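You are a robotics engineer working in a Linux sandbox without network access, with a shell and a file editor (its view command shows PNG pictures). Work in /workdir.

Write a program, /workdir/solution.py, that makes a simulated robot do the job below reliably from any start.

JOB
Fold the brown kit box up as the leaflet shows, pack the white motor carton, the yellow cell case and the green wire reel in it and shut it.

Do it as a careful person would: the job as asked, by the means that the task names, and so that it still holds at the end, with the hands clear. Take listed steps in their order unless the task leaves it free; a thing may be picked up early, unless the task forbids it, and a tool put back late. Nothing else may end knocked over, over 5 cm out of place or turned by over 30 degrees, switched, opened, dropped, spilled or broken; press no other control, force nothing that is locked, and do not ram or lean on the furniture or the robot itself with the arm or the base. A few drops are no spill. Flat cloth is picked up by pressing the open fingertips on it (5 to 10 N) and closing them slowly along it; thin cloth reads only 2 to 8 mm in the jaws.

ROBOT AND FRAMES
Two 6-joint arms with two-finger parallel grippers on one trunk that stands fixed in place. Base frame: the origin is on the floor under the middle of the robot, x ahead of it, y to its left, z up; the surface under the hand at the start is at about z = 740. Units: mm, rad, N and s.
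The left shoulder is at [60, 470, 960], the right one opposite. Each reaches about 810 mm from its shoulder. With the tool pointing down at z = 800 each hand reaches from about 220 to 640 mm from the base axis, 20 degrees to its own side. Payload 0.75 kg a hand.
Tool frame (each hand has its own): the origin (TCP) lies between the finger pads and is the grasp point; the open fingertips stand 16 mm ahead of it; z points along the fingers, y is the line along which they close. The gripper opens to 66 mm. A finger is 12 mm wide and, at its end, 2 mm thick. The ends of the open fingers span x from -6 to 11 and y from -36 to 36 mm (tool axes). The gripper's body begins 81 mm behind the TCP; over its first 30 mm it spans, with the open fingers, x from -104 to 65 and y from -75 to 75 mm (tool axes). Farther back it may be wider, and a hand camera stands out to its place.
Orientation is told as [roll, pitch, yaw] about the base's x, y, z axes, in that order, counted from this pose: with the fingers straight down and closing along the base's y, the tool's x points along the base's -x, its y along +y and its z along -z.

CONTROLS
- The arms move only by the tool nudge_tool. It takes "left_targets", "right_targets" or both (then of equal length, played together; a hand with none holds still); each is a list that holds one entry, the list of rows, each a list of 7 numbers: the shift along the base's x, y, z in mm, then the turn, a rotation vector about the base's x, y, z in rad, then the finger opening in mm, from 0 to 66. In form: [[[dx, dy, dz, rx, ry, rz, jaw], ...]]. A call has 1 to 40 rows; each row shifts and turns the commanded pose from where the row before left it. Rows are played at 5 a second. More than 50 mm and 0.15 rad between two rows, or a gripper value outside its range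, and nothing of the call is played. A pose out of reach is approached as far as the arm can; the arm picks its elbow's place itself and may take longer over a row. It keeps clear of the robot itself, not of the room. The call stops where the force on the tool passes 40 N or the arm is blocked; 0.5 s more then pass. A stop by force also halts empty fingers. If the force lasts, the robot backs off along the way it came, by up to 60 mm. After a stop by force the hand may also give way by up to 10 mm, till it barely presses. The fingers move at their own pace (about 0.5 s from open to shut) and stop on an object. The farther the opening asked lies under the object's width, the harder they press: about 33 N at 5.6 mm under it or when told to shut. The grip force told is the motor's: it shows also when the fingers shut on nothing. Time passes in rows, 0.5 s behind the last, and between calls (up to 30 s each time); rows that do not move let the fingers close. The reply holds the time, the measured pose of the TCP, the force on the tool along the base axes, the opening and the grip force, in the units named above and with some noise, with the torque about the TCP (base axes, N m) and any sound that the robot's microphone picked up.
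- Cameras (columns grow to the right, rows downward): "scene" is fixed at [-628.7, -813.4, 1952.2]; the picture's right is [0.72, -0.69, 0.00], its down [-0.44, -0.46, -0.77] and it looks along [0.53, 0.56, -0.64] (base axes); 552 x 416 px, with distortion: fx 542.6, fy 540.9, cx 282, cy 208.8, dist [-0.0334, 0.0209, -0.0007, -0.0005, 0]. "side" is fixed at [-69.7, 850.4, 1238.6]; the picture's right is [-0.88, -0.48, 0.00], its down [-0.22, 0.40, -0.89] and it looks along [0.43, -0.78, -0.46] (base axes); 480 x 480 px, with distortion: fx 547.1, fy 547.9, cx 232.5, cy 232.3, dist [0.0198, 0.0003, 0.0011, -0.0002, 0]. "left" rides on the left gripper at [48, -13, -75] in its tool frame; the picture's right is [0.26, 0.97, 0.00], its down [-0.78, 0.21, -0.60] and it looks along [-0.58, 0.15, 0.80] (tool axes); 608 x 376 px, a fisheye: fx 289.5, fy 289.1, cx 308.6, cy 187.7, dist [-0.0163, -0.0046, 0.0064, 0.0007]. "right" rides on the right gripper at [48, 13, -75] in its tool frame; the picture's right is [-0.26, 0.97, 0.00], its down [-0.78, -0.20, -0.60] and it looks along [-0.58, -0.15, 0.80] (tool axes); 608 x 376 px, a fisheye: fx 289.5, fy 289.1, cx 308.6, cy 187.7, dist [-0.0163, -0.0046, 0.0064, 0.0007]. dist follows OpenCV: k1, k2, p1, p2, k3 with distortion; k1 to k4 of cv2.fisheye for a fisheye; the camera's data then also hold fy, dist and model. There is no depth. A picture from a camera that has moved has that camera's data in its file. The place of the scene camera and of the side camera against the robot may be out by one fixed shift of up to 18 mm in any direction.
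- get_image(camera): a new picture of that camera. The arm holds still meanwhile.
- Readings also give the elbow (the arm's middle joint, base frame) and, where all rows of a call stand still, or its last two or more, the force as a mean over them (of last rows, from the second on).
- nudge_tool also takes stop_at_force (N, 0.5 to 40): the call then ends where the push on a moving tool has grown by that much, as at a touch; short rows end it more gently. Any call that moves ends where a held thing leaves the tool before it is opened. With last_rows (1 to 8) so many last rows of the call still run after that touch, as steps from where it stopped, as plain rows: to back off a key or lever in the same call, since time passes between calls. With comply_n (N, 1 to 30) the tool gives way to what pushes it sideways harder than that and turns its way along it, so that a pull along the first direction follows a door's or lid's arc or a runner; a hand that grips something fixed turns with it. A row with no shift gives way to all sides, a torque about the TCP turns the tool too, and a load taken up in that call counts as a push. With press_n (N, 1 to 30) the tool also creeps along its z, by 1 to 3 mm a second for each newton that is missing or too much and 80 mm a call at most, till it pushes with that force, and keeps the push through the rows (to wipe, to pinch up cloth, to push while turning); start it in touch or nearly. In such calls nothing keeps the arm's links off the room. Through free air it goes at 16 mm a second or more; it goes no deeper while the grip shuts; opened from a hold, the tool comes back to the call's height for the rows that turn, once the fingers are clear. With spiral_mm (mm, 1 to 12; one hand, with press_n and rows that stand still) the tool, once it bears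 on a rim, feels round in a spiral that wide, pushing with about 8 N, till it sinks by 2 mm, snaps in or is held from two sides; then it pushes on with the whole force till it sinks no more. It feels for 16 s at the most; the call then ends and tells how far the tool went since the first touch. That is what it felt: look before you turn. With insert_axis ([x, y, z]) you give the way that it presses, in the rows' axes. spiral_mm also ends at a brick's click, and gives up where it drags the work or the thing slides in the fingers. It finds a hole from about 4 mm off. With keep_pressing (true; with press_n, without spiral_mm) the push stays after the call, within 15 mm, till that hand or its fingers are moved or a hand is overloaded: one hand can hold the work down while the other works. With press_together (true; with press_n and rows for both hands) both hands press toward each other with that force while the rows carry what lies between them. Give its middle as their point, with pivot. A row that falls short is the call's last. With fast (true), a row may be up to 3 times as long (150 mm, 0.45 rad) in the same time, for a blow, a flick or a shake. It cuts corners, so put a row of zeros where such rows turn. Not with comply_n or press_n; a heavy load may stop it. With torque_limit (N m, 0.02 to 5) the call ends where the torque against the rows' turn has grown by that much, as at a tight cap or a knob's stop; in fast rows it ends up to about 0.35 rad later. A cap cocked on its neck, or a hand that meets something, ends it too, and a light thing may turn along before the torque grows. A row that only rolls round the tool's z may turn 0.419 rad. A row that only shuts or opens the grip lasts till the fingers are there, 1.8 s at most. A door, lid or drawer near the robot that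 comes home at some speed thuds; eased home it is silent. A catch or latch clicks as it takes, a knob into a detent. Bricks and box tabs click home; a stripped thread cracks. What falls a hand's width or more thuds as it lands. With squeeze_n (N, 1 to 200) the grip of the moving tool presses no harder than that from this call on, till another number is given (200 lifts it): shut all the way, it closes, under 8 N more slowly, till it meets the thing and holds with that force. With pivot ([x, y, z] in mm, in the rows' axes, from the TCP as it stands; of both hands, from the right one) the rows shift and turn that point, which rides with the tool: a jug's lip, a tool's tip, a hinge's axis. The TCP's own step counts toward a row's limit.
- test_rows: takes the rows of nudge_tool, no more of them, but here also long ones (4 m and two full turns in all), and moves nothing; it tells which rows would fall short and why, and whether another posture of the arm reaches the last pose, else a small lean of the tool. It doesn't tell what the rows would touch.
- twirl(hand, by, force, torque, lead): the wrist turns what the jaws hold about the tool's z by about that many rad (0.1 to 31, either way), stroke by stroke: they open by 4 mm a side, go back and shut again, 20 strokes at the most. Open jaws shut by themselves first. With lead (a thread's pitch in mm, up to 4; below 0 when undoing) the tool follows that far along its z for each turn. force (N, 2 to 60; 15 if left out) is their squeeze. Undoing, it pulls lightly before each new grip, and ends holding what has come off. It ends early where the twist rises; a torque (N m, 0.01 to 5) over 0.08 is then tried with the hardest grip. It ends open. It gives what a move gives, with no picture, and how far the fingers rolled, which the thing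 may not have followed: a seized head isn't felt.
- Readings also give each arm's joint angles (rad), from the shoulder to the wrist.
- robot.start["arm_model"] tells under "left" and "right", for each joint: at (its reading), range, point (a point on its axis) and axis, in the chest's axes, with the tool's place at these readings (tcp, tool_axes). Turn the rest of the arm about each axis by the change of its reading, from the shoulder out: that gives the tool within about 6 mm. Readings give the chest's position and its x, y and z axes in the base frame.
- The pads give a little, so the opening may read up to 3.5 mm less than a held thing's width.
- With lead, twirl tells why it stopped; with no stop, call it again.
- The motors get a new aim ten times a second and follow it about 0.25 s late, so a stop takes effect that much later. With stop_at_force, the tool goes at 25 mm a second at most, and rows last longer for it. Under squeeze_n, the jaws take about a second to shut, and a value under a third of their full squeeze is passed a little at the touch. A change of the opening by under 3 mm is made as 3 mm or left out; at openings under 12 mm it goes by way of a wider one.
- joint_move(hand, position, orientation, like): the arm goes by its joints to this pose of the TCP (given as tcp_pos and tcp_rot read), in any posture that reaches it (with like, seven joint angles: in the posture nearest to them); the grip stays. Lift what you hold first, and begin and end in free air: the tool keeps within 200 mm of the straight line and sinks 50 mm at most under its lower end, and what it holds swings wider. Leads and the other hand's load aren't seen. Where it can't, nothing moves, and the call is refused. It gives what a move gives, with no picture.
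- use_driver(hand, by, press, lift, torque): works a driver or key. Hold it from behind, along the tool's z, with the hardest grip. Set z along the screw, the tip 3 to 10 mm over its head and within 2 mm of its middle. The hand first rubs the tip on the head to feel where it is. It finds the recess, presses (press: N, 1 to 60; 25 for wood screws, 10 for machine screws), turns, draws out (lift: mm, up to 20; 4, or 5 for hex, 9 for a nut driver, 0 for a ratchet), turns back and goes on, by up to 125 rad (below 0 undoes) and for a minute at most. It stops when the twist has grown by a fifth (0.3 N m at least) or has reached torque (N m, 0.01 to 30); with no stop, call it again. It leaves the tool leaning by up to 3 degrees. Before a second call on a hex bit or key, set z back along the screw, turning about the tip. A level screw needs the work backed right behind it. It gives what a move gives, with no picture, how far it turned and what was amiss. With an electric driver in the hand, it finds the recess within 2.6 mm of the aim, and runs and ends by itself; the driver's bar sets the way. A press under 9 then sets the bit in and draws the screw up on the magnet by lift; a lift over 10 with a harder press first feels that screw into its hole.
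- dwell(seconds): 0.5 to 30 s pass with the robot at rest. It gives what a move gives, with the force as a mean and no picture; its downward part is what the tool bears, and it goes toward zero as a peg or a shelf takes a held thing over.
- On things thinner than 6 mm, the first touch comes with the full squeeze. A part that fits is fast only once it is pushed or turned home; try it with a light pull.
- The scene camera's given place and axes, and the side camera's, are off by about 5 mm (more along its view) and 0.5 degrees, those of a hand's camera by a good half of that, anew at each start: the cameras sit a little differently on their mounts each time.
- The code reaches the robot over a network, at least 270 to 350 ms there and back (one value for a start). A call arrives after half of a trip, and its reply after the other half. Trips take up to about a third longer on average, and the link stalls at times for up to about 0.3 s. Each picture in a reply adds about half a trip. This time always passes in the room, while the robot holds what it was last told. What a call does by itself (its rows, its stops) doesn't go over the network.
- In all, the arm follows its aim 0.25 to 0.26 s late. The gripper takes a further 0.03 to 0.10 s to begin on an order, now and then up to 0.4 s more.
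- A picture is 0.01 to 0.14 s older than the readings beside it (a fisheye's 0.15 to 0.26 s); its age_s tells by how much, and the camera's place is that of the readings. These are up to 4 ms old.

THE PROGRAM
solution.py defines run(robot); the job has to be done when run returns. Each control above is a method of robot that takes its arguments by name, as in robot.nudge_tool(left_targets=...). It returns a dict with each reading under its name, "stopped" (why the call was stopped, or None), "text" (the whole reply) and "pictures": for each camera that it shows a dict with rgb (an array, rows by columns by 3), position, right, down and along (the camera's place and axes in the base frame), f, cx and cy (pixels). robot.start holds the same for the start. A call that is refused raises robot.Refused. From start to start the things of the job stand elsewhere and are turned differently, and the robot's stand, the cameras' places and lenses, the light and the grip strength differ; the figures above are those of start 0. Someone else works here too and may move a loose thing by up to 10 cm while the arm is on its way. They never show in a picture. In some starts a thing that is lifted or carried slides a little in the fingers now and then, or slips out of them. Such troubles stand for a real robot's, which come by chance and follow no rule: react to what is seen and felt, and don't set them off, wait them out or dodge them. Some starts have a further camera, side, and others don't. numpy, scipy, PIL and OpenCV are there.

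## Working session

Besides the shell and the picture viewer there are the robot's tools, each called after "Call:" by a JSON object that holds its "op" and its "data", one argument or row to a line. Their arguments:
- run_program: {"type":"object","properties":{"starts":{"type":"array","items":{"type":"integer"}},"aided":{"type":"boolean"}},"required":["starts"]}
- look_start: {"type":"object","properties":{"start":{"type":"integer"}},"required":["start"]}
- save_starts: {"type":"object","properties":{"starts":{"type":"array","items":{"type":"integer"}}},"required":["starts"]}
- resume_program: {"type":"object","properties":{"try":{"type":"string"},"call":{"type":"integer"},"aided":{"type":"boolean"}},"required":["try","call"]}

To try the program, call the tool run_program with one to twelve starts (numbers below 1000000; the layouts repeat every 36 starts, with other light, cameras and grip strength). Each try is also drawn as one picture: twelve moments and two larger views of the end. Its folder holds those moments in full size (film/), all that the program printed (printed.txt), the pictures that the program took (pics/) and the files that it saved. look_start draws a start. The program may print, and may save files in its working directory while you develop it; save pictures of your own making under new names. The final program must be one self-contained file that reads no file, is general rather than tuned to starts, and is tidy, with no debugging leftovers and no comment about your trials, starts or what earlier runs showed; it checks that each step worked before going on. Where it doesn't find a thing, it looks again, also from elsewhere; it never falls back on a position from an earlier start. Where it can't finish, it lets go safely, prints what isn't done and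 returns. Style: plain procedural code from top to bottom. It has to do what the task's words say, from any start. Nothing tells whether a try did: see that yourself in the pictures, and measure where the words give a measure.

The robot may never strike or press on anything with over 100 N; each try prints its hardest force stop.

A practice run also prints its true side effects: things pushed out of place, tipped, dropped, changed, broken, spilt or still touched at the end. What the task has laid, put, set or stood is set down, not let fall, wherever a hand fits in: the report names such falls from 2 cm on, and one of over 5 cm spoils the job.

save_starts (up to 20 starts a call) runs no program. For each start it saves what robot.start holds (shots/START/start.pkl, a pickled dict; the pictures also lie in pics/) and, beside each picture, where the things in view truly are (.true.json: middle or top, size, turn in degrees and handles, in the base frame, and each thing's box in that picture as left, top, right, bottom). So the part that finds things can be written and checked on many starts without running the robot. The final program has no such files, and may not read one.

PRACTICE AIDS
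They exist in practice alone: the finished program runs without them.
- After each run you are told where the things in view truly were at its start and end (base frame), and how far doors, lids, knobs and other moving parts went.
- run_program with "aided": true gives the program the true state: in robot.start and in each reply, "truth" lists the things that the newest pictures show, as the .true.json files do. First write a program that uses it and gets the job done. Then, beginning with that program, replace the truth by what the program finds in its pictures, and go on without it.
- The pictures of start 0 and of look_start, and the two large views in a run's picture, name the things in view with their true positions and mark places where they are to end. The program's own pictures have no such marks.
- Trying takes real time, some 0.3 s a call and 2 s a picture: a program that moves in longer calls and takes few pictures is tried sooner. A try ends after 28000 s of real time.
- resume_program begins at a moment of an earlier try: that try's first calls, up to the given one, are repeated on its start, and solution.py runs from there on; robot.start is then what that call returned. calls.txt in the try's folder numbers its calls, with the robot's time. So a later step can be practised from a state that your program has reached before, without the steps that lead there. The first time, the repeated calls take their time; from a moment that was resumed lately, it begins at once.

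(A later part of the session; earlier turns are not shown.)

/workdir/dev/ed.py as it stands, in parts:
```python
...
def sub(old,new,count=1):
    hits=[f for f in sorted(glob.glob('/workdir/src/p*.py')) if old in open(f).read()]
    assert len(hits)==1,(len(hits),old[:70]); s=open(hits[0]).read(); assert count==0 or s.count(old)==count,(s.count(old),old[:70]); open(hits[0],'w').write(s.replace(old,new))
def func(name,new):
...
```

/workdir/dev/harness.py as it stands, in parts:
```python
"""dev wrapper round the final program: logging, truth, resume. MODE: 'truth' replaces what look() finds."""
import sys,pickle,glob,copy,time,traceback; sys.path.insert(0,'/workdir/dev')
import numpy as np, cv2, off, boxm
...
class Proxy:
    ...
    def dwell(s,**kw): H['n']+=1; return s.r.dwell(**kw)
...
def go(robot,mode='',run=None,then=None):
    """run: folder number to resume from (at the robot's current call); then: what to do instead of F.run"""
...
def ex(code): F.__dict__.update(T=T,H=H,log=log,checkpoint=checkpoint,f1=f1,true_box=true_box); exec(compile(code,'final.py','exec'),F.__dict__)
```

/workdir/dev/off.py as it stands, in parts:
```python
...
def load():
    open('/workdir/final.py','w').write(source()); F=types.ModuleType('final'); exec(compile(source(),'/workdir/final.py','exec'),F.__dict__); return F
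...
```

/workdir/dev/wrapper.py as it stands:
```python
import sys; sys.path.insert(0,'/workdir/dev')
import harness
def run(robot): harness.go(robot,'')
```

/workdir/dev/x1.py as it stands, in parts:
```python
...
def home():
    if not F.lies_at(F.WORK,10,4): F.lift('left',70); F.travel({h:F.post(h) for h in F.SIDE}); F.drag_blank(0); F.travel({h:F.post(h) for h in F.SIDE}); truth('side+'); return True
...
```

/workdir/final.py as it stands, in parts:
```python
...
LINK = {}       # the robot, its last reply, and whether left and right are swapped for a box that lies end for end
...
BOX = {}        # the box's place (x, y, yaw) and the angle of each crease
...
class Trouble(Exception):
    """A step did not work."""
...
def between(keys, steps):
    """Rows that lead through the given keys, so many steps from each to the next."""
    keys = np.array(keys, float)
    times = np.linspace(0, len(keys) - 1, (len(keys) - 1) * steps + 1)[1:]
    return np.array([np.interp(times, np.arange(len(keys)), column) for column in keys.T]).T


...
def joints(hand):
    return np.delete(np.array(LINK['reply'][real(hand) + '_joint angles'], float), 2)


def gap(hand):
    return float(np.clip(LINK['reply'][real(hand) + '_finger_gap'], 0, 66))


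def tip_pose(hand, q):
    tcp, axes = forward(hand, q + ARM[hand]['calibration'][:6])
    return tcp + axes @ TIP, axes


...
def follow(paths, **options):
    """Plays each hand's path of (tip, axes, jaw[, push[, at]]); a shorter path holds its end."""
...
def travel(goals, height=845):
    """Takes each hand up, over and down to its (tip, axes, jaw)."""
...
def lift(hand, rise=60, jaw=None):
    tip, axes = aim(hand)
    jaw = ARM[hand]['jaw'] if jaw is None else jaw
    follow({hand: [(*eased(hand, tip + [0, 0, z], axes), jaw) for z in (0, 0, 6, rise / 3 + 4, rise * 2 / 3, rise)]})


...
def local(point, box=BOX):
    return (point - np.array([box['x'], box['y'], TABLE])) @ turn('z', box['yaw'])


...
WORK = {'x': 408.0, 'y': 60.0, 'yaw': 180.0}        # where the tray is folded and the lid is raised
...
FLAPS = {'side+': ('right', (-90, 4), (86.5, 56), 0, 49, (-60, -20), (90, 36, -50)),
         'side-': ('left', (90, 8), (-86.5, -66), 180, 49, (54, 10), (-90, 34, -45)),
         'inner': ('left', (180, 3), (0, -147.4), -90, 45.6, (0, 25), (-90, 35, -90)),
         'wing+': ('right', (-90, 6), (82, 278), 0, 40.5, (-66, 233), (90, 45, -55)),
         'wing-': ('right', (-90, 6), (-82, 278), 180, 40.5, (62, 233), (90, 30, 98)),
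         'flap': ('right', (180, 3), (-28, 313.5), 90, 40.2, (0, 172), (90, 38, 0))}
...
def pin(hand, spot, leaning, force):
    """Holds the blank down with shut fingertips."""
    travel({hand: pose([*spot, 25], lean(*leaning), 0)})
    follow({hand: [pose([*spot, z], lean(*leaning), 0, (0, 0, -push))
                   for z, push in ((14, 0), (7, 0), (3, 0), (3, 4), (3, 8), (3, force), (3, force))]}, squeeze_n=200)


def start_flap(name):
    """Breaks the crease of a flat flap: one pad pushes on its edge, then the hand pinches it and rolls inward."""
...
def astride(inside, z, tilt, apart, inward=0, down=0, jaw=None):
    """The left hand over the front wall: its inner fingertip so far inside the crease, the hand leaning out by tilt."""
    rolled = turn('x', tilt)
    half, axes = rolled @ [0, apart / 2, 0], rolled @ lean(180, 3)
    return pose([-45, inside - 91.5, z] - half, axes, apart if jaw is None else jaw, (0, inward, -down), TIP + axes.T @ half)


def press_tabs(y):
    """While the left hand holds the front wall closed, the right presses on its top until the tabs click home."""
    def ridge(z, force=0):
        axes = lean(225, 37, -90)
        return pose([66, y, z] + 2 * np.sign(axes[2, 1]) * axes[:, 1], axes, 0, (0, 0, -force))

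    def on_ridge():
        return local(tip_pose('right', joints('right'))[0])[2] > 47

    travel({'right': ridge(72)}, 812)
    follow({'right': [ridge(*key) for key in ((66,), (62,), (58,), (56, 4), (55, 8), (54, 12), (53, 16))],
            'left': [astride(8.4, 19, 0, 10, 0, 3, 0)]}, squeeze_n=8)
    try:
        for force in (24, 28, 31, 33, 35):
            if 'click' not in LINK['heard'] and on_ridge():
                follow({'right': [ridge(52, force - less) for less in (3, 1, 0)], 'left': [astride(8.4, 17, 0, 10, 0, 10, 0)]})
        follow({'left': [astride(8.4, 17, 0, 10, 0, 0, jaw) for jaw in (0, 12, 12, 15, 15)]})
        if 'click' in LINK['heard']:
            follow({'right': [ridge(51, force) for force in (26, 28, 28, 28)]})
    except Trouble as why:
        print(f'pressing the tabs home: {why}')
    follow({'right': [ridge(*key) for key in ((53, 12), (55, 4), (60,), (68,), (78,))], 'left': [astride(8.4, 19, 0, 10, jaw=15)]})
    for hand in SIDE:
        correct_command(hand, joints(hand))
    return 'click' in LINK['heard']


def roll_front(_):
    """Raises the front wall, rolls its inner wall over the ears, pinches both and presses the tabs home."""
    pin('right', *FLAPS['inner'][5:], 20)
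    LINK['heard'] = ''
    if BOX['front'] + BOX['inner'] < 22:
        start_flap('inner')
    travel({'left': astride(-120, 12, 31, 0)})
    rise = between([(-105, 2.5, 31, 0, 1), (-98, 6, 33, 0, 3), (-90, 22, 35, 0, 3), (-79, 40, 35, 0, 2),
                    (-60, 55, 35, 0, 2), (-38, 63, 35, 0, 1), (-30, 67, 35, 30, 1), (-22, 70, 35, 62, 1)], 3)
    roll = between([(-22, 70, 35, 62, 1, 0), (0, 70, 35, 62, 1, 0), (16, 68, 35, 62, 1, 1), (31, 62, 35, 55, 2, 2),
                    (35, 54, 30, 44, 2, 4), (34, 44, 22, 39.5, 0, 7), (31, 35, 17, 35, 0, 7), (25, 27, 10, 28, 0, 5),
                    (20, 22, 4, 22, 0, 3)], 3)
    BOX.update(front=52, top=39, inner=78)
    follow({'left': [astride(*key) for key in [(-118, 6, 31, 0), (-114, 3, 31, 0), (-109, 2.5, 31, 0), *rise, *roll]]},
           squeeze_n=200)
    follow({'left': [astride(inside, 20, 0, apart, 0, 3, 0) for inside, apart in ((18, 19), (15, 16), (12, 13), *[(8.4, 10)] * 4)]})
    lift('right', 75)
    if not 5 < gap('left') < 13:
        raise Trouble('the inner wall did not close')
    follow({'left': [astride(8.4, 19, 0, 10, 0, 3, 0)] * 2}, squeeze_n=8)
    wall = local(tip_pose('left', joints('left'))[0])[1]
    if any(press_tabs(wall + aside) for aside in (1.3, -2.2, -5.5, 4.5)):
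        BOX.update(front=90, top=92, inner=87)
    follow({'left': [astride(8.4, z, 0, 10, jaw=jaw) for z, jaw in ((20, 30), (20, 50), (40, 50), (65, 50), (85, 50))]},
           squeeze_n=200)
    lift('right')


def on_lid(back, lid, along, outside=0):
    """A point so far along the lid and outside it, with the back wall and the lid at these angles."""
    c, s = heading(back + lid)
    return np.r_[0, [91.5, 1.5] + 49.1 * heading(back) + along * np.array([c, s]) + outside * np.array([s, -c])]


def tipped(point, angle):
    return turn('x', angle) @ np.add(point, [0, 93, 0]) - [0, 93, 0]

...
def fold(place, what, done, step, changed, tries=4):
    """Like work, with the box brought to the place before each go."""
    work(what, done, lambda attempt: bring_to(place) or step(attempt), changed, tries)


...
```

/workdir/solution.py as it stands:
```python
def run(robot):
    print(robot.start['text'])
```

```bash
cd /workdir; cp final.py solution.py; for d in runs/09[45]_start*; do echo $d $(grep "LOOK ('back',)" $d/log.txt | head -1 | grep -o "back=[-0-9/?]* lid=[-0-9/?]*") $(grep -B30 -m1 "go lower_lid" $d/log.txt | grep LOOK | tail -1 | grep -o "\[[0-9. -]*\] err\|back=[-0-9/?]* lid=[-0-9/?]*") $(grep -m2 "go lower_lid" $d/log.txt | cut -d' ' -f4-7); done; cat src/p5_look.py
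```

```text
runs/094_start0
runs/094_start1 back=40/38 lid=14/16 [450.0 20.7 91.3] err back=40/37? lid=14/15 l [132.3 231.6 90.7] r [-132.7 231.4 90.7]
runs/094_start2 back=38/38 lid=15/16 [449.6 18.5 91.0] err back=38/37? lid=15/15 l [133.0 230.2 90.2] r [-134.5 232.1 90.3]
runs/094_start27 back=40/38 lid=15/16 [455.0 12.7 90.7] err back=40/37? lid=15/15 l [132.2 233.1 92.3] r [-132.8 230.5 90.9]
runs/094_start3 back=38/38 lid=16/16 [460.7 18.1 91.2] err back=38/37? lid=16/16 l [134.1 228.7 90.9] r [-131.8 230.1 92.1]
runs/094_start30 back=39/38 lid=15/16 [447.9 11.3 90.9] err back=39/37? lid=15/16 l [135.1 232.0 89.7] r [-134.1 230.2 90.2]
runs/094_start35 back=37/38 lid=17/16 [459.0 15.7 91.3] err back=37/37? lid=17/15 l [132.1 231.1 90.8] r [-133.8 231.3 89.3]
runs/094_start7 back=39/38 lid=15/16
runs/095_start0 back=39/38 lid=15/16 [440.7 6.6 89.7] err back=39/37 lid=15/15 l [132.0 233.5 92.5] r [-135.1 229.7 91.1]
runs/095_start10 back=38/38 lid=16/16 [455.9 12.7 90.8] err back=38/37? lid=16/15 l [132.7 232.3 92.0] r [-133.1 232.1 90.9]
runs/095_start3 back=38/38 lid=16/16 [460.1 16.8 91.4] err back=38/37? lid=16/16 l [132.7 232.6 91.8] r [-134.0 233.1 91.5]
runs/095_start4 back=38/38 lid=16/16 [455.3 18.1 91.3] err back=38/37? lid=16/15 l [133.4 232.6 88.0] r [-133.7 234.1 89.6]
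runs/095_start6 back=38/38 lid=17/16 [452.6 9.8 90.1] err back=38/37? lid=17/15 l [132.8 231.2 90.6] r [-133.6 232.4 90.0]
runs/095_start7 back=40/39 lid=16/17 [451.3 11.6 90.5] err back=40/38? lid=16/16 l [133.7 227.7 95.7] r [-133.0 228.5 96.5]
runs/095_start8 back=40/38 lid=14/16 [450.1 12.3 90.5] err back=40/37? lid=14/16 l [134.4 229.9 92.3] r [-134.5 231.2 91.0]
runs/095_start9

# ---------------------------------------------------------------- looking

def both_pictures(spots, toward, tilt, distance):
    travel({hand: watching(hand, spots[hand], toward * SIDE[hand], tilt, distance) for hand in SIDE})
    return [take_picture(hand) for hand in SIDE]


def survey():
    """Finds the flat blank on the table, roughly, looking again from elsewhere if need be."""
    views = []
    for x, y, tilt in ((370, 170, 0), (430, 120, 10), (360, 260, -6)):
        views += both_pictures({hand: (x, y * SIDE[hand]) for hand in SIDE}, 0, tilt, 390)
        for guess in blank_guesses(views):
            fits = [blank_in_view(view, guess) for view in views[-2:]]
            box, _, found, _ = max(fits, key=lambda fit: fit[2] / (fit[3] + 20))
            if any(fit[2] > 0.84 * fit[3] + 5 for fit in fits):
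                BOX.clear()
                BOX.update(dict.fromkeys(list(PANELS)[1:], 0.0), x=box['x'], y=box['y'], yaw=box['yaw'])
                return views
    raise Trouble('the flat box was not found')


def fingertip_pixels(view, calibration):
    """Where the outer corners of the open fingertips show, if the camera sits on its mount as the calibration says."""
    place, axes = nominal_mount(view['hand'])
    on_mount = {**view, 'eye': place + calibration[6:9], 'axes': rotation(calibration[9:]) @ axes}
    return project(on_mount, np.array([[7.3, 34.1, 16.1], [7.3, -34.1, 16.1]]))


def fingertips_seen(view):
    """The same corners in the part of the picture that has always been dark."""
    dark, usual = np.argwhere(ARM[view['hand']]['brightest'] < -0.9)[:, ::-1], fingertip_pixels(view, np.zeros(12))
    corners = []
    for corner, opposite in (usual, usual[::-1]):
        near = dark[np.linalg.norm(dark - corner, axis=1) < 45]
        out = near @ unit(unit(opposite - corner) - [0, 0.8])
        corners.append(near[out > out.max() - 1].mean(0))
    return np.array(corners)


def apparent_pose(view, calibration, place):
    """The pose in which a view, placed as it is, shows the blank, if this calibration and place are the true ones."""
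    eye, axes = camera_pose(view['hand'], view['q'], calibration)
    error = view['axes'] @ axes.T
    middle = view['eye'] + error @ (np.r_[place[:2], TABLE + 1.5] - eye) - [0, 0, TABLE + 1.5]
    return np.r_[middle, Rotation.from_matrix(error @ turn('z', place[2])).as_euler('XYZ', degrees=True)]


def solve_calibration(views):
    """Fits both arms' joint offsets, their cameras' mounts and the blank's place; tells how well each view agrees."""
    sightings = []
    for view in views:
        box, information, found, count = blank_in_view(view, BOX)
        if found > 0.82 * count + 5:
            spread = np.linalg.inv(information + np.eye(6) * 1e-4) * 2 + np.diag([0.5, 0.5, 0.5, 0.1, 0.1, 0.1]) ** 2
            pose = np.array([box[name] for name in ('x', 'y', 'z', 'roll', 'pitch', 'yaw')])
            sightings.append((view, pose, np.linalg.inv(np.linalg.cholesky(spread))))
    usual = np.tile([0.03] * 3 + [0.05] * 3 + [2.5] * 3 + [0.005] * 3, 2)
    fingers = {view['hand']: (view, fingertips_seen(view)) for view in views[:2]}

    def misfits(numbers):
        arms = dict(zip(SIDE, (numbers[:24] * usual).reshape(2, 12)))
        errors = [apparent_pose(view, arms[view['hand']], numbers[24:]) - pose for view, pose, _ in sightings]
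        tips = [(fingertip_pixels(view, arms[hand]) - seen).ravel() / 0.2 for hand, (view, seen) in fingers.items()]
        return np.concatenate([numbers[:24], *tips] + [weigh @ np.r_[error[:5], wrapped(error[5])]
                                                       for error, (_, _, weigh) in zip(errors, sightings)])

    result = least_squares(misfits, np.r_[np.zeros(24), BOX['x'], BOX['y'], BOX['yaw']], loss='soft_l1', f_scale=2)
    BOX.update(zip(('x', 'y', 'yaw'), result.x[24:]))
    for hand, calibration in zip(SIDE, (result.x[:24] * usual).reshape(2, 12)):
        ARM[hand]['calibration'] = calibration
    for view in views:
        view['eye'], view['axes'] = camera_pose(view['hand'], view['q'], ARM[view['hand']]['calibration'])
    return [(view['hand'], np.sqrt(np.mean(error ** 2)))
            for (view, _, _), error in zip(sightings, result.fun[32:].reshape(-1, 6))]


def calibrate():
    """Looks at the flat blank in many postures to learn where the fingertips truly are. Returns the views."""
    for _ in range(3):
        views = survey()
        if abs(wrapped(BOX['yaw'])) < 90:
            take_over(-LINK['mirror'])
            views = survey()
        ends = {'left': world([0, -20, 0]), 'right': world([0, 190, 0])}
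        for hand, s in SIDE.items():
            travel({OTHER[hand]: watching(OTHER[hand], (420, -400 * s), 0, 10, 330)})
            views.append(take_picture(OTHER[hand]))
            spot = np.clip(ends[hand][0], 370, 470), s * np.clip(s * ends[hand][1], 40, 220)
            for toward, tilt, roll, distance in ((0, -22, 0, 250), (-45, 0, 0, 300), (-90, 32, 0, 270), (-100, 0, 0, 220),
                                                 (-90, 25, -90, 250), (0, 15, 0, 210), (-90, 25, 90, 250),
                                                 (50, -15, 0, 260), (100, 0, 0, 230), (70, 25, 0, 260)):
                pose = watching(hand, spot, toward * s, tilt, distance, roll * s)
                if comfortable(hand, *pose[:2]) and pose[0][0] > 285:
                    travel({hand: pose})
                    views.append(take_picture(hand))
        solve_calibration(views)
        agreeing = [hand for hand, misfit in solve_calibration(views) if misfit < 2.5]
        if min(agreeing.count(hand) for hand in SIDE) >= 6:
            LINK['seen'] = dict(BOX)
            return views
    raise Trouble('the cameras could not be calibrated on the flat box')


def post(hand, toward=90):
    """Where a hand waits, out of the other's way and with the box in view."""
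    return watching(hand, (410, 10 + 140 * SIDE[hand]), -toward * SIDE[hand], 18, 400)


def poses_between(start, goal, step=6):
    """The box's places along a slide to the goal."""
    shift = {'x': goal['x'] - start['x'], 'y': goal['y'] - start['y'], 'yaw': wrapped(goal['yaw'] - start['yaw'])}
    count = int((np.hypot(shift['x'], shift['y']) + 2 * abs(shift['yaw'])) / step) + 1
    return [{key: start[key] + k * shift[key] for key in shift} for k in np.linspace(0, 1, count + 1)[1:]]


def match_score(views, box, name):
    """How well the edges of a panel and of those that hang on it show. Flat edges count less: shadows look like them."""
    family = [name]
    for other, panel in PANELS.items():
        family += [other] * (panel[0] in family)
    own = np.isin(MARK_PANEL, [list(PANELS).index(member) for member in family])
    searches = [edge_search(view, box, 1.5) for view in views]
    return sum((s['match'].max(1).clip(0, 1.4 - 0.4 * s['flat']) - 0.55) @ (own[s['keep']] * np.minimum(s['facing'] / 0.25, 1) ** 2)
               for s in searches)


def likely_folds(views, box, name):
    """The ways in which a crease may stand; the front wall's three creases go together, as do back wall, lid and wings."""
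    if name == 'front':
        names = 'front', 'top', 'inner'
        keys = [(0, 0, 0), (0, 1, 15), (15, 15, 40), (44, 52, 58), (52, 38, 78)] + [(90, 86, 94)] * (box[name] > 80)
    elif name == 'back':
        names = 'back', 'lid', 'wing+', 'wing-'
        keys = [(*key, *wings) for key in ((0, 0), (18, 8), (37, 17), (45, 28), (48, 40), (65, 42))
                for wings in ((box['wing+'], box['wing-']), (25, 25))] + [(90, lid, 88, 88) for lid in (56, 71, 80, 90)]
    else:
        return [{**box, name: angle} for angle in np.arange(-48.0 if 'ear' in name else 0.0, 97, 3)]
    return [fit_box(views, {**box, **dict(zip(names, key))}, dict.fromkeys(names, 4), (10, 6, 3))[0] for key in keys]


def locate(views):
    """The box where it should be, else on its way there, else anywhere near; and the share of its edges that show."""
    steps = sorted(np.mgrid[-100:101:50, -100:101:50, -22:23:22].reshape(3, -1).T, key=np.linalg.norm)
    around = [{key: BOX[key] + change for key, change in zip(('x', 'y', 'yaw'), step)} for step in steps]
    best = BOX, 0
    for place in around[:1] + poses_between(BOX, LINK['seen'], 30) + around[1:]:
        box, _, found, count = fit_box(views, {**BOX, **place}, {'x': 20, 'y': 20, 'yaw': 6}, (24, 12, 6, 3))
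        best = max(best, (box, found / (count + 10)), key=lambda fit: fit[1])
        if best[1] > 0.83:
            break
    return best


def look(*changed):
    """Sees the box from both sides and updates its place and its creases; the named creases may stand anyhow."""
    for headings in ((45, 90) if changed else (90,), (20, 60, 90)):
        views = []
        for toward in headings:
            travel({hand: post(hand, toward) for hand in SIDE})
            views += [take_picture(hand) for hand in SIDE]
        box = locate(views)[0]
        for name in changed:
            box = max(likely_folds(views, box, name), key=lambda guess: match_score(views, guess, name))
        creases = [name for name in list(PANELS)[1:] if abs(box[name] - BOX[name]) > 0 or name in changed]
        spread = {'x': 10, 'y': 10, 'yaw': 3, **{name: 2 for name in creases if abs(box[name]) > 20}}
        box, _, found, count = fit_box(views, box, spread, (6, 3))
        if found > 0.75 * count:
            LINK['seen'] = dict(box)
            BOX.update(box)
            return views
    raise Trouble('the box is not to be seen')


def glance(hand):
    """Corrects the box's place from where this hand stands."""
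    box, _, found, count = fit_box([take_picture(hand)], BOX, {'x': 6, 'y': 6, 'yaw': 1}, (16, 8, 4, 3))
    if found < 0.7 * count:
        raise Trouble('the box is not where it was')
    BOX.update(box)
```

```bash
cd /workdir; cat > dev/rf.py <<'E'
import pickle,glob,sys,re
for d in sorted(sum([glob.glob(f'/workdir/runs/{a}_start*') for a in sys.argv[1:]],[])):
    try: rec=pickle.load(open(d+'/rec.pkl','rb'))
    except Exception: continue
    L={int(l.split()[0]):l for l in open(d+'/log.txt') if re.match(r'\d+ roll_front',l)}
    out=[]
    for x in rec:
        if x['kind']=='move' and x['at'].startswith('roll_front') and not x['free'] and x['hands']==['left'] and x['n'] in L:
            h='left' if x['st']['mirror']>0 else 'right'; r=x['r']; l=L[x['n']]
            if r[h+'_finger_gap']<49: out.append(re.search(r'd\[(.*?)\]',l).group(1).split(' ',1)[1]+f" g{r[h+'_finger_gap']} {r[h+'_gripper_force']:.0f}N"+('!' if r['stopped'] else ''))
    print(d[-11:],' | '.join(out[:8]))
E
python dev/rf.py 094 095
```

```text
/094_start0 -0.9 -5.4 g38.8 1N | 5.1 1.2 g28.8 1N! | 1.9 -1.5 g10.5 23N | -1.9 -1.7 g14.9 1N | 3.0 15.7 g14.9 1N | 2.8 15.9 g13.6 2N | 4.1 7.2 g41.9 13N | 11.8 24.1 g43.1 33N
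/094_start1 -2.8 -4.7 g37.8 1N | 1.7 1.7 g21.6 3N | 2.6 1.3 g10.5 32N | -1.4 -0.2 g15.1 0N
/094_start2 -1.9 -1.9 g38.4 0N | 3.8 2.6 g22.6 1N! | 4.8 1.7 g13.1 22N | -1.0 -0.9 g15.1 0N
094_start27 -0.8 -3.1 g38.2 1N | 3.1 2.0 g22.3 1N | 4.7 2.5 g12.6 22N | -0.6 1.2 g15.1 0N
/094_start3 -1.6 -0.9 g37.7 2N | 3.6 2.8 g23.4 1N! | 3.4 2.0 g12.5 28N | -1.3 0.4 g16.0 0N
094_start30 -1.2 -3.7 g37.7 1N | 2.5 1.2 g21.4 5N! | 2.9 0.9 g11.6 22N | -1.2 -0.2 g15.2 0N
094_start35 -0.2 -0.7 g39.3 0N | 4.0 5.2 g23.0 2N! | 5.4 3.2 g12.5 21N | -0.0 2.7 g15.5 0N
/094_start7 -2.4 -3.4 g36.4 0N | 3.7 0.3 g22.8 4N | 4.7 1.8 g13.0 22N | 0.1 3.6 g15.1 0N
/095_start0 -2.4 -6.0 g37.8 0N | 2.6 -1.1 g22.3 1N! | 2.1 0.6 g11.5 20N | -1.6 1.4 g8.7 10N
095_start10 -1.2 -2.9 g37.1 1N | 2.5 1.9 g21.4 4N | 3.7 3.4 g11.6 24N | 0.5 2.8 g9.0 9N
/095_start3 -2.6 -2.0 g38.2 1N | 4.0 3.7 g23.5 2N! | 3.2 2.7 g11.3 28N | -1.0 2.7 g9.1 9N
/095_start4 -1.9 -2.6 g38.8 1N | 2.3 2.3 g21.2 4N! | 4.6 3.1 g14.2 18N | 0.3 2.8 g10.8 9N
/095_start6 -1.5 -1.9 g38.4 1N | 2.6 3.1 g21.7 3N! | 5.2 4.1 g14.8 17N | 1.2 4.3 g10.6 9N
/095_start7 -2.4 -3.9 g39.2 1N | 3.5 1.4 g21.3 4N | 5.2 1.7 g12.0 22N | 0.4 2.9 g9.1 10N
/095_start8 -1.9 -2.5 g37.8 1N | 3.1 1.8 g23.6 1N! | 2.2 0.5 g8.8 32N | 0.4 1.2 g8.8 10N
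/095_start9 -0.6 -1.9 g37.7 1N | 5.3 2.1 g23.3 2N! | 5.2 1.1 g16.3 16N | -6.6 -1.8 g45.4 20N | -1.1 5.1 g45.6 20N | 4.1 4.2 g45.8 20N | -7.7 -1.9 g45.4 20N | -2.3 3.4 g45.6 21N
```

```bash
cd /workdir; cat > /tmp/t2.py <<'E'
import pickle,sys
for d in ('095_start4','095_start6','095_start9','095_start7','094_start2'):
    rec=pickle.load(open(f'/workdir/runs/{d}/rec.pkl','rb')); out=[]
    for x in rec:
        if x['kind']=='move' and x['at'].startswith(('roll_front','press_tabs')):
            h='left' if x['st']['mirror']>0 else 'right'; r=x['r']
            out.append(f"{x['n']} t{r['t']:.0f} g{r[h+'_finger_gap']} {r[h+'_gripper_force']:.0f}N")
    print(d,' | '.join(out[1:11]))
    print('   max grip', max(max(x['r']['left_gripper_force'],x['r']['right_gripper_force']) for x in rec if x['kind']=='move'), [ (x['r']['left_finger_gap'],x['r']['left_gripper_force']) for x in rec if x['kind']=='move' and x['at'].startswith('fold_ear') and not x['free']][:3])
E
python /tmp/t2.py
```

```text
095_start4 191 t580 g38.8 1N | 192 t583 g21.2 4N | 193 t584 g21.2 4N | 194 t586 g14.2 18N | 195 t589 g11.0 25N | 196 t590 g10.8 9N | 197 t593 g10.2 8N | 198 t595 g9.5 6N | 199 t597 g9.2 7N | 200 t598 g9.0 6N
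   max grip 25.6 [(2.0, 24.7), (2.0, 24.6), (24.0, 0.1)]
095_start6 187 t558 g38.4 1N | 188 t560 g21.7 3N | 189 t562 g21.7 2N | 190 t564 g14.8 17N | 191 t566 g11.0 27N | 192 t567 g10.6 9N | 193 t570 g10.3 8N | 194 t572 g9.1 6N | 195 t574 g9.1 8N | 196 t576 g14.8 1N
   max grip 27.7 [(1.9, 27.4), (1.9, 27.0), (23.9, 0.0)]
095_start9 251 t716 g37.7 1N | 252 t719 g23.3 2N | 253 t720 g23.5 4N | 254 t721 g23.0 4N | 255 t724 g16.3 16N | 256 t726 g14.9 14N | 267 t754 g0.0 17N | 268 t762 g45.4 20N | 269 t765 g45.6 20N | 270 t767 g45.8 20N
   max grip 21.5 [(1.9, 21.3), (1.9, 20.8), (24.0, 0.0)]
095_start7 189 t588 g39.2 1N | 190 t590 g21.3 4N | 191 t593 g12.0 22N | 192 t595 g8.1 33N | 193 t596 g9.1 10N | 194 t600 g8.8 10N | 195 t602 g8.5 8N | 196 t604 g8.8 10N | 197 t605 g8.8 9N | 198 t607 g9.2 6N
   max grip 33.5 [(1.8, 33.5), (1.8, 33.0), (23.8, 0.0)]
094_start2 219 t646 g38.4 0N | 220 t649 g22.6 1N | 221 t650 g22.0 1N | 222 t652 g13.1 22N | 223 t654 g8.6 33N | 224 t657 g7.9 33N | 225 t660 g8.6 9N | 226 t661 g8.9 10N | 227 t662 g8.8 9N | 228 t664 g8.8 9N
   max grip 33.2 [(1.8, 32.7), (1.8, 33.0), (23.8, 0.1)]
```

```bash
cd /workdir/dev; cp -r ../src src_ctx15; cat > /tmp/e1.py <<'E'
import sys; sys.path.insert(0,'/workdir/dev')
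from ed import *
func('roll_front','''def roll_front(_):
    """Raises the front wall, rolls its inner wall over the ears, pinches both and presses the tabs home."""
    pin('right', *FLAPS['inner'][5:], 20)
    LINK['heard'] = ''
    if BOX['front'] + BOX['inner'] < 22:
        start_flap('inner')
    if BOX['front'] < 30:   # the shut fingers push the wall up from under its edge and open on the way over it
        rise = [(-120, 12, 31, 0, 0, 0), (-109, 2.5, 31, 0, 0, 0), (-105, 2.5, 31, 0, 1, 0), (-98, 6, 33, 0, 3, 0),
                (-90, 22, 35, 0, 3, 0), (-79, 40, 35, 0, 2, 0), (-60, 55, 35, 0, 2, 0), (-38, 63, 35, 0, 1, 0),
                (-30, 67, 35, 30, 1, 0), (-22, 70, 35, 62, 1, 0), (0, 70, 35, 62, 1, 0), (16, 68, 35, 62, 1, 1),
                (31, 62, 35, 55, 2, 2)]
    else:                   # the outer finger sets the wall upright while the inner one stays clear above it
        rise = [(-14, 92, 45, 66, 0, 0), (-8, 80, 45, 66, 0, 0), (12, 80, 45, 66, 1, 0), (28, 80, 45, 66, 3, 0),
                (43, 80, 45, 66, 4, 0), (41, 67, 38, 55, 4, 1)]
    roll = [(35, 54, 30, 44, 2, 4), (34, 44, 22, 39.5, 0, 7), (31, 35, 17, 35, 0, 7), (25, 27, 10, 28, 0, 5),
            (20, 22, 4, 22, 0, 3)]
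    travel({'left': astride(*rise[0])})
    BOX.update(front=52, top=39, inner=78)
    follow({'left': [astride(*key) for key in between(rise + roll, 3)]}, squeeze_n=200)
    pinch_wall(20)
    lift('right', 75)
    for z in (12, 9):       # a weak grip needs the longer lever near the inner wall's edge
        if gap('left') > 13:
            follow({'left': [astride(20, height, 0, 24, 0, 2) for height in np.linspace(20, z, 4)]})
            pinch_wall(z)
            LINK['reply'] = LINK['robot'].dwell(seconds=4)
    if not 5 < gap('left') < 13:
        raise Trouble('the inner wall did not close')
    follow({'left': [astride(8.4, 19, 0, 10, 0, 3, 0)] * 2}, squeeze_n=8)
    wall = local(tip_pose('left', joints('left'))[0])[1]
    if any(press_tabs(wall + aside) for aside in (1.3, -2.2, -5.5, 4.5)):
        BOX.update(front=90, top=92, inner=87)
    follow({'left': [astride(8.4, z, 0, 10, jaw=jaw) for z, jaw in ((20, 30), (20, 50), (40, 50), (65, 50), (85, 50))]},
           squeeze_n=200)
    lift('right')
''')
sub('''def press_tabs(y):''','''def pinch_wall(z):
    closing = (18, 19), (15, 16), (12, 13), *[(8.4, 10)] * 4
    follow({'left': [astride(inside, z, 0, apart, 0, 3, 0) for inside, apart in closing]})


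def press_tabs(y):''')
E
python /tmp/e1.py; cat ed.py; cat > ../solution.py <<'E'
import sys; sys.path.insert(0,'/workdir/dev')
import harness
def run(robot): harness.go(robot,'',('095',264), lambda: harness.ex('''
fold(WORK, 'rolling the front wall', lambda: BOX['front'] > 80 and BOX['top'] + BOX['inner'] > 165, roll_front, ['front'], 3)
'''))
E
```

```text
import glob
def sub(old,new,count=1):
    hits=[f for f in sorted(glob.glob('/workdir/src/p*.py')) if old in open(f).read()]
    assert len(hits)==1,(len(hits),old[:70]); s=open(hits[0]).read(); assert count==0 or s.count(old)==count,(s.count(old),old[:70]); open(hits[0],'w').write(s.replace(old,new))
def func(name,new):
    import re
    for f in sorted(glob.glob('/workdir/src/p*.py')):
        s=open(f).read(); m=re.search(r'^def '+name+r'\(.*?(?=^\S|\Z)',s[:],re.S|re.M)
        if m:
            a=s.index('def '+name+'(') if s.startswith('def '+name+'(') else s.index('\ndef '+name+'(')+1; r=re.search(r'\n(?=\S)',s[a:]); b=a+r.end() if r else len(s)
            tail='\n\n\n' if r else '\n\n'
            open(f,'w').write(s[:a]+(new.strip('\n')+tail if new.strip() else '')+s[b:]); return
    raise KeyError(name)
```

Call:
{"op": "resume_program", "data": {
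  "try": "095_start9",
  "call": 264,
  "aided": true
}}

```text
start 9: the program ran to its end; ended at 802 s after 26 calls; force stops 1, the hardest at 40 N; side effects: none; picture: runs/098_start9/film.png
truly, at the start (base frame, mm): brown kit box middle [359.0, 115.0, 741.0], turned -153.0 degrees; white motor carton middle [347.0, 408.0, 755.0], turned 122.0 degrees; brown kit box inside top [360.0, 113.0, 743.0], turned -153.0 degrees; yellow cell case middle [433.0, -281.0, 751.0], turned 0.0 degrees; green wire reel middle [508.0, 380.0, 754.0], turned 45.0 degrees; brown kit box right back ear middle [312.0, -38.0, 741.0], turned to 0.0 degrees (shut 90.0, open 0.0); brown kit box right side middle [260.0, 65.0, 741.0], turned to 0.0 degrees (shut 90.0, open 0.0); brown kit box left front ear middle [405.0, 270.0, 741.0], turned to -0.0 degrees (shut 90.0, open 0.0); brown kit box back wall middle [412.0, 11.0, 741.0], turned to -0.0 degrees (shut 90.0, open 0.0); brown kit box inner wall middle [281.0, 268.0, 741.0], turned to 0.0 degrees (shut 90.0, open 0.0); brown kit box right lid wing middle [373.0, -136.0, 741.0], turned to 0.0 degrees (shut 90.0, open 0.0); brown kit box wall top middle [294.0, 244.0, 741.0], turned to -0.0 degrees (shut 90.0, open 0.0); brown kit box front wall middle [306.0, 219.0, 741.0], turned to -0.0 degrees (shut 90.0, open 0.0); brown kit box right front ear middle [207.0, 169.0, 741.0], turned to -0.0 degrees (shut 90.0, open 0.0); brown kit box lid middle [462.0, -88.0, 741.0], turned to 0.0 degrees (shut 90.0, open 0.0); brown kit box left side middle [458.0, 165.0, 741.0], turned to 0.0 degrees (shut 90.0, open 0.0)
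truly, at the end (base frame, mm): brown kit box middle [420.0, 73.0, 742.0], turned -179.0 degrees; white motor carton middle [347.0, 408.0, 755.0], turned 122.0 degrees; brown kit box inside top [420.0, 71.0, 743.0], turned -179.0 degrees; yellow cell case middle [439.0, -388.0, 751.0], turned 1.0 degrees; green wire reel middle [508.0, 380.0, 754.0], turned 45.0 degrees; brown kit box wall top middle [418.0, 161.0, 791.0], turned to 90.0 degrees (shut 90.0, open 0.0); brown kit box lid flap middle [426.0, -261.0, 742.0], turned to 0.2 degrees (shut 90.0, open 0.0); brown kit box front wall middle [418.0, 165.0, 766.0], turned to 89.4 degrees (shut 90.0, open 0.0); brown kit box inner wall middle [418.0, 157.0, 766.0], turned to 89.2 degrees (shut 90.0, open 0.0); brown kit box left front ear middle [474.0, 162.0, 765.0], turned to 89.6 degrees (shut 90.0, open 0.0); brown kit box lid middle [424.0, -155.0, 741.0], turned to 0.0 degrees (shut 90.0, open 0.0); brown kit box right lid wing middle [323.0, -160.0, 742.0], turned to 0.3 degrees (shut 90.0, open 0.0); brown kit box left lid wing middle [525.0, -156.0, 742.0], turned to 0.1 degrees (shut 90.0, open 0.0); brown kit box right side middle [334.0, 71.0, 766.0], turned to 91.2 degrees (shut 90.0, open 0.0); box leaflet middle [678.0, 175.0, 873.0], turned -88.0 degrees; brown kit box left side middle [505.0, 74.0, 766.0], turned to 91.6 degrees (shut 90.0, open 0.0)
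truly, parts that move: brown kit box right back ear turns from 90 (shut) to 0 (open) degrees: 0 at the start, -72.3 to 154.1 on the way, 86.6 at the end; brown kit box right side turns from 90 (shut) to 0 (open) degrees: 0 at the start, 0 to 159.1 on the way, 91.2 at the end; brown kit box left front ear turns from 90 (shut) to 0 (open) degrees: -0 at the start, -75 to 154.8 on the way, 89.6 at the end; brown kit box back wall turns from 90 (shut) to 0 (open) degrees: -0 at the start, -1 to 1.6 on the way, -0 at the end; brown kit box inner wall turns from 90 (shut) to 0 (open) degrees: 0 at the start, 0 to 141 on the way, 89.2 at the end; brown kit box right lid wing turns from 90 (shut) to 0 (open) degrees: 0 at the start, 0 to 0.3 on the way, 0.3 at the end; brown kit box wall top turns from 90 (shut) to 0 (open) degrees: -0 at the start, -0.1 to 90.3 on the way, 90 at the end; brown kit box front wall turns from 90 (shut) to 0 (open) degrees: -0 at the start, -4.5 to 90.7 on the way, 89.4 at the end
```

```bash
cd /workdir; grep -v "go \|GLANCE" runs/098_start9/log.txt | cut -c1-200 | head -50
```

```text
266 pin:879 r [-0.8 24.5 0.7] d[-0.8 -0.5 -2.3] r[0.2 0.7 -0.1] F[-8 -9 20] g0.0  
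268 roll_front:1038 l [-44.4 -81.9 20.3] d[0.6 0.6 -0.9] r[0.0 -0.2 0.1] F[-1 1 2] g21.4 stopped in row 30 (left hand): the held thing left the tool; the commanded pose is now the 
269 roll_front:1038 l [-44.7 -81.7 20.3] d[0.3 0.8 -0.9] r[0.1 -0.1 0.1] F[-8 6 -2] g21.4 | r [-0.8 24.7 1.2] d[-0.8 -0.3 -1.8] r[0.3 0.3 0.1] F[6 4 20] g0.0  
270 pinch_wall:990 l [-43.7 -85.7 20.1] d[1.3 2.4 0.1] r[0.4 -0.1 0.0] F[-4 6 0] g14.4  
271 roll_front:1040 r [-0.1 24.4 78.0] d[-0.1 -0.6 -0.0] r[-0.0 -0.3 -0.4] F[0 -0 -3] g0.0  
272 roll_front:1043 l [-44.7 -84.9 11.0] d[0.3 -1.4 -1.0] r[-0.3 -0.0 0.0] F[4 -5 6] g22.3  
273 pinch_wall:990 l [-43.9 -87.7 11.0] d[1.1 0.4 -1.0] r[-0.1 -0.2 -0.0] F[-9 7 -2] g12.5  
275 roll_front:1048 l [-42.9 -89.9 15.0] d[2.1 -1.8 -4.0] r[-0.4 -0.5 0.0] F[-6 4 -5] g8.6  
277 press_tabs:1003 l [-43.7 -90.5 16.5] d[1.3 -2.4 -2.5] r[-0.3 -0.4 -0.0] F[-5 4 -6] g8.6 | r [66.7 -89.6 55.7] d[1.9 0.1 1.5] r[-0.0 -0.5 -0.4] F[2 5 18] g0.0  
278 press_tabs:1008 l [-44.1 -91.5 10.0] d[0.9 -3.4 -7.0] r[-0.3 -0.5 0.2] F[-2 1 7] g8.9 | r [65.2 -89.1 53.4] d[0.3 0.7 0.2] r[-0.1 -0.9 -0.9] F[-2 -4 26] g0.0  
279 press_tabs:1008 l [-44.1 -91.5 8.4] d[0.9 -3.4 -8.6] r[-0.3 -0.5 0.2] F[-3 1 5] g8.9 | r [66.1 -88.8 52.0] d[1.2 0.9 -1.2] r[0.0 -1.1 -0.8] F[0 -0 33] g0.0  ['heard: click, click']
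280 press_tabs:1009 l [-45.6 -89.9 16.0] d[-0.6 -1.8 -1.0] r[0.0 -0.1 0.1] F[1 -2 -5] g14.9  
281 press_tabs:1011 r [65.2 -88.8 50.5] d[0.4 1.0 -1.7] r[-0.2 -1.2 -0.9] F[-2 -6 31] g0.0  
282 press_tabs:1014 l [-46.7 -89.0 19.6] d[-1.7 -0.9 0.6] r[0.2 0.1 0.2] F[-2 2 -4] g14.9 | r [64.5 -88.7 83.3] d[-0.4 1.0 4.1] r[0.0 0.2 -0.0] F[1 0 -4] g0.0  
283 roll_front:1052 l [-44.2 -88.7 84.8] d[0.8 -0.6 -0.2] r[-0.0 -0.1 -0.0] F[2 -1 -4] g49.7  
284 roll_front:1054 r [63.3 -88.8 142.9] d[-1.6 0.9 3.7] r[-0.1 0.5 -0.3] F[0 1 -4] g0.0  
290 LOOK ('front',) [419.8 72.8 181.2] err [-2.8 -4.1 -0.4] front=89/89 top=93/90 inner=84/89 side+=91/91 fear+=88/90 bear+=87/87 side-=91/92? fear-=88/90 bear-=87/88?
wall 261 t 800.8
```

```bash
cd /workdir/dev; cp wrapper.py ../solution.py; python dry.py 2>&1 | tail -3
```

```text
raise_lid 1096 ['aim hands 20 rail f-']
both 1263 {'right singular'} [ 0.7  0.4  2.   1.4  0.3 -0.8] [ 0.8  0.4  1.9  1.3  0.3 -0.6]
ok 214 calls 540
```

Call:
{"op": "run_program", "data": {
  "starts": [47,5,13,14,15,16,17,18,19,20],
  "aided": true
}}

```text
start 47: the program ran to its end; ended at 1176 s after 414 calls; force stops 0; side effects: none; picture: runs/099_start47/film.png
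truly, at the start (base frame, mm): brown kit box middle [456.0, 160.0, 741.0], turned 179.0 degrees; white motor carton middle [634.0, 448.0, 755.0], turned -137.0 degrees; brown kit box inside top [456.0, 158.0, 743.0], turned 179.0 degrees; yellow cell case middle [437.0, -360.0, 751.0], turned -99.0 degrees; green wire reel middle [503.0, 499.0, 754.0], turned -91.0 degrees; brown kit box inner wall middle [459.0, 332.0, 741.0], turned to 0.0 degrees (shut 90.0, open 0.0); brown kit box wall top middle [458.0, 304.0, 741.0], turned to -0.0 degrees (shut 90.0, open 0.0); brown kit box right front ear middle [347.0, 279.0, 741.0], turned to -0.0 degrees (shut 90.0, open 0.0); brown kit box front wall middle [458.0, 276.0, 741.0], turned to -0.0 degrees (shut 90.0, open 0.0); brown kit box right lid wing middle [351.0, -69.0, 741.0], turned to 0.0 degrees (shut 90.0, open 0.0); brown kit box right back ear middle [343.0, 46.0, 741.0], turned to 0.0 degrees (shut 90.0, open 0.0); brown kit box lid middle [452.0, -67.0, 741.0], turned to 0.0 degrees (shut 90.0, open 0.0); brown kit box left front ear middle [569.0, 276.0, 741.0], turned to -0.0 degrees (shut 90.0, open 0.0); brown kit box back wall middle [454.0, 44.0, 741.0], turned to -0.0 degrees (shut 90.0, open 0.0); brown kit box right side middle [345.0, 162.0, 741.0], turned to 0.0 degrees (shut 90.0, open 0.0); brown kit box lid flap middle [450.0, -174.0, 741.0], turned to 0.0 degrees (shut 90.0, open 0.0)
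truly, at the end (base frame, mm): brown kit box middle [446.0, 15.0, 741.0], turned 91.0 degrees; white motor carton middle [462.0, 49.0, 758.0], turned -179.0 degrees; brown kit box inside top [444.0, 15.0, 743.0], turned 91.0 degrees; yellow cell case middle [466.0, -19.0, 754.0], turned -179.0 degrees; green wire reel middle [389.0, 16.0, 757.0], turned -90.0 degrees; brown kit box left lid wing middle [278.0, -75.0, 854.0], turned to 76.7 degrees (shut 90.0, open 0.0); brown kit box right lid wing middle [274.0, 99.0, 854.0], turned to 74.3 degrees (shut 90.0, open 0.0); brown kit box right side middle [444.0, 101.0, 766.0], turned to 90.7 degrees (shut 90.0, open 0.0); brown kit box left side middle [447.0, -71.0, 766.0], turned to 91.4 degrees (shut 90.0, open 0.0); brown kit box left back ear middle [358.0, -45.0, 765.0], turned to 88.3 degrees (shut 90.0, open 0.0); brown kit box right back ear middle [356.0, 72.0, 766.0], turned to 87.9 degrees (shut 90.0, open 0.0); brown kit box lid flap middle [229.0, 11.0, 919.0], turned to 97.1 degrees (shut 90.0, open 0.0); brown kit box right front ear middle [533.0, 73.0, 766.0], turned to 89.6 degrees (shut 90.0, open 0.0); brown kit box lid middle [263.0, 11.0, 840.0], turned to 15.6 degrees (shut 90.0, open 0.0); brown kit box left front ear middle [535.0, -40.0, 765.0], turned to 89.6 degrees (shut 90.0, open 0.0); brown kit box wall top middle [534.0, 16.0, 791.0], turned to 85.1 degrees (shut 90.0, open 0.0)
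truly, parts that move: brown kit box inner wall turns from 90 (shut) to 0 (open) degrees: 0 at the start, 0 to 140.2 on the way, 94 at the end; brown kit box wall top turns from 90 (shut) to 0 (open) degrees: -0 at the start, -0.1 to 94.6 on the way, 85.1 at the end; brown kit box right front ear turns from 90 (shut) to 0 (open) degrees: -0 at the start, -73.1 to 154.5 on the way, 89.6 at the end; brown kit box front wall turns from 90 (shut) to 0 (open) degrees: -0 at the start, -9.2 to 90.7 on the way, 89.4 at the end; brown kit box right lid wing turns from 90 (shut) to 0 (open) degrees: 0 at the start, 0 to 133.1 on the way, 74.3 at the end; brown kit box right back ear turns from 90 (shut) to 0 (open) degrees: 0 at the start, -73.1 to 154.6 on the way, 87.9 at the end; brown kit box lid turns from 90 (shut) to 0 (open) degrees: 0 at the start, -1.1 to 41 on the way, 15.6 at the end; brown kit box left front ear turns from 90 (shut) to 0 (open) degrees: -0 at the start, -76 to 155.2 on the way, 89.6 at the end
moving the cell case aside: the cell case is not in the fingers
shutting the lid: a pose was out of reach
shutting the lid: a pose was out of reach
shutting the lid: a pose was out of reach
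shutting the lid: a pose was out of reach
shutting the lid: a pose was out of reach
shutting the lid: a pose was out of reach
shutting the lid: a pose was out of reach
shutting the lid: a pose was out of reach
shutting the lid: a pose was out of reach
Not done: shutting the lid did not work.

start 5: the program ran to its end; ended at 1237 s after 432 calls; force stops 1, the hardest at 40 N; side effects: none; picture: runs/099_start5/film.png
truly, at the start (base frame, mm): brown kit box middle [467.0, 64.0, 741.0], turned 0.0 degrees; white motor carton middle [645.0, 442.0, 755.0], turned 177.0 degrees; brown kit box inside top [467.0, 66.0, 743.0], turned 0.0 degrees; yellow cell case middle [516.0, -276.0, 751.0], turned -17.0 degrees; green wire reel middle [476.0, 453.0, 754.0], turned 57.0 degrees; brown kit box left front ear middle [356.0, -54.0, 741.0], turned to -0.0 degrees (shut 90.0, open 0.0); brown kit box left side middle [356.0, 64.0, 741.0], turned to 0.0 degrees (shut 90.0, open 0.0); brown kit box front wall middle [467.0, -52.0, 741.0], turned to -0.0 degrees (shut 90.0, open 0.0); brown kit box wall top middle [467.0, -80.0, 741.0], turned to -0.0 degrees (shut 90.0, open 0.0); brown kit box inner wall middle [467.0, -108.0, 741.0], turned to 0.0 degrees (shut 90.0, open 0.0); brown kit box lid flap middle [467.0, 398.0, 741.0], turned to 0.0 degrees (shut 90.0, open 0.0); brown kit box lid middle [467.0, 291.0, 741.0], turned to 0.0 degrees (shut 90.0, open 0.0); brown kit box left lid wing middle [365.0, 294.0, 741.0], turned to 0.0 degrees (shut 90.0, open 0.0); brown kit box right lid wing middle [568.0, 295.0, 741.0], turned to 0.0 degrees (shut 90.0, open 0.0); brown kit box left back ear middle [356.0, 180.0, 741.0], turned to 0.0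 degrees (shut 90.0, open 0.0); brown kit box right front ear middle [578.0, -54.0, 741.0], turned to -0.0 degrees (shut 90.0, open 0.0)
truly, at the end (base frame, mm): brown kit box middle [456.0, -9.0, 741.0], turned 90.0 degrees; white motor carton middle [473.0, 22.0, 758.0], turned 180.0 degrees; brown kit box inside top [454.0, -9.0, 743.0], turned 90.0 degrees; yellow cell case middle [476.0, -43.0, 754.0], turned -1.0 degrees; green wire reel middle [402.0, -8.0, 757.0], turned 42.0 degrees; brown kit box right lid wing middle [454.0, 73.0, 769.0], turned to 88.1 degrees (shut 90.0, open 0.0); brown kit box right side middle [456.0, 77.0, 766.0], turned to 91.3 degrees (shut 90.0, open 0.0); brown kit box left lid wing middle [453.0, -92.0, 769.0], turned to 88.0 degrees (shut 90.0, open 0.0); brown kit box left side middle [455.0, -95.0, 766.0], turned to 90.8 degrees (shut 90.0, open 0.0); brown kit box right back ear middle [368.0, 50.0, 765.0], turned to 89.6 degrees (shut 90.0, open 0.0); brown kit box left back ear middle [367.0, -67.0, 766.0], turned to 89.6 degrees (shut 90.0, open 0.0); brown kit box right front ear middle [545.0, 47.0, 765.0], turned to 89.6 degrees (shut 90.0, open 0.0); brown kit box left front ear middle [544.0, -67.0, 766.0], turned to 89.6 degrees (shut 90.0, open 0.0); brown kit box lid middle [451.0, -9.0, 788.0], turned to 91.8 degrees (shut 90.0, open 0.0); brown kit box back wall middle [364.0, -9.0, 766.0], turned to 89.8 degrees (shut 90.0, open 0.0); brown kit box wall top middle [544.0, -10.0, 791.0], turned to 88.9 degrees (shut 90.0, open 0.0)
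truly, parts that move: brown kit box left front ear turns from 90 (shut) to 0 (open) degrees: -0 at the start, -75.4 to 155 on the way, 89.6 at the end; brown kit box left side turns from 90 (shut) to 0 (open) degrees: 0 at the start, 0 to 160 on the way, 90.8 at the end; brown kit box front wall turns from 90 (shut) to 0 (open) degrees: -0 at the start, -7.2 to 90.7 on the way, 89.4 at the end; brown kit box wall top turns from 90 (shut) to 0 (open) degrees: -0 at the start, -0.1 to 95 on the way, 88.9 at the end; brown kit box inner wall turns from 90 (shut) to 0 (open) degrees: 0 at the start, 0 to 139.6 on the way, 90.3 at the end; brown kit box lid flap turns from 90 (shut) to 0 (open) degrees: 0 at the start, 0 to 170.3 on the way, 98.3 at the end; brown kit box lid turns from 90 (shut) to 0 (open) degrees: 0 at the start, -1 to 91.9 on the way, 91.8 at the end; brown kit box left lid wing turns from 90 (shut) to 0 (open) degrees: 0 at the start, 0 to 135.3 on the way, 88 at the end
folding the side+ panel: the side+ panel slipped from the fingers
folding the side- panel: stopped in row 25 (left hand): the force on the tool passed its limit at 40 N (the readings are from after the stop); the commanded pose is now the measured one
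packing the wire reel: the wire reel is not in the fingers
The box is folded, packed and shut.

start 13: the program ran to its end; ended at 1185 s after 409 calls; force stops 0; side effects: none; picture: runs/099_start13/film.png
truly, at the start (base frame, mm): brown kit box middle [424.0, -4.0, 741.0], turned 172.0 degrees; white motor carton middle [397.0, 407.0, 755.0], turned -170.0 degrees; brown kit box inside top [424.0, -6.0, 743.0], turned 172.0 degrees; yellow cell case middle [402.0, -403.0, 751.0], turned 171.0 degrees; green wire reel middle [285.0, 298.0, 754.0], turned -109.0 degrees; brown kit box right back ear middle [299.0, -105.0, 741.0], turned to 0.0 degrees (shut 90.0, open 0.0); brown kit box back wall middle [409.0, -120.0, 741.0], turned to -0.0 degrees (shut 90.0, open 0.0); brown kit box right side middle [314.0, 10.0, 741.0], turned to 0.0 degrees (shut 90.0, open 0.0); brown kit box right lid wing middle [294.0, -220.0, 741.0], turned to 0.0 degrees (shut 90.0, open 0.0); brown kit box right front ear middle [330.0, 127.0, 741.0], turned to -0.0 degrees (shut 90.0, open 0.0); brown kit box lid middle [395.0, -230.0, 741.0], turned to 0.0 degrees (shut 90.0, open 0.0); brown kit box left back ear middle [519.0, -134.0, 741.0], turned to 0.0 degrees (shut 90.0, open 0.0); brown kit box left side middle [535.0, -19.0, 741.0], turned to 0.0 degrees (shut 90.0, open 0.0); brown kit box front wall middle [440.0, 111.0, 741.0], turned to -0.0 degrees (shut 90.0, open 0.0); brown kit box wall top middle [443.0, 139.0, 741.0], turned to -0.0 degrees (shut 90.0, open 0.0); brown kit box inner wall middle [447.0, 166.0, 741.0], turned to 0.0 degrees (shut 90.0, open 0.0)
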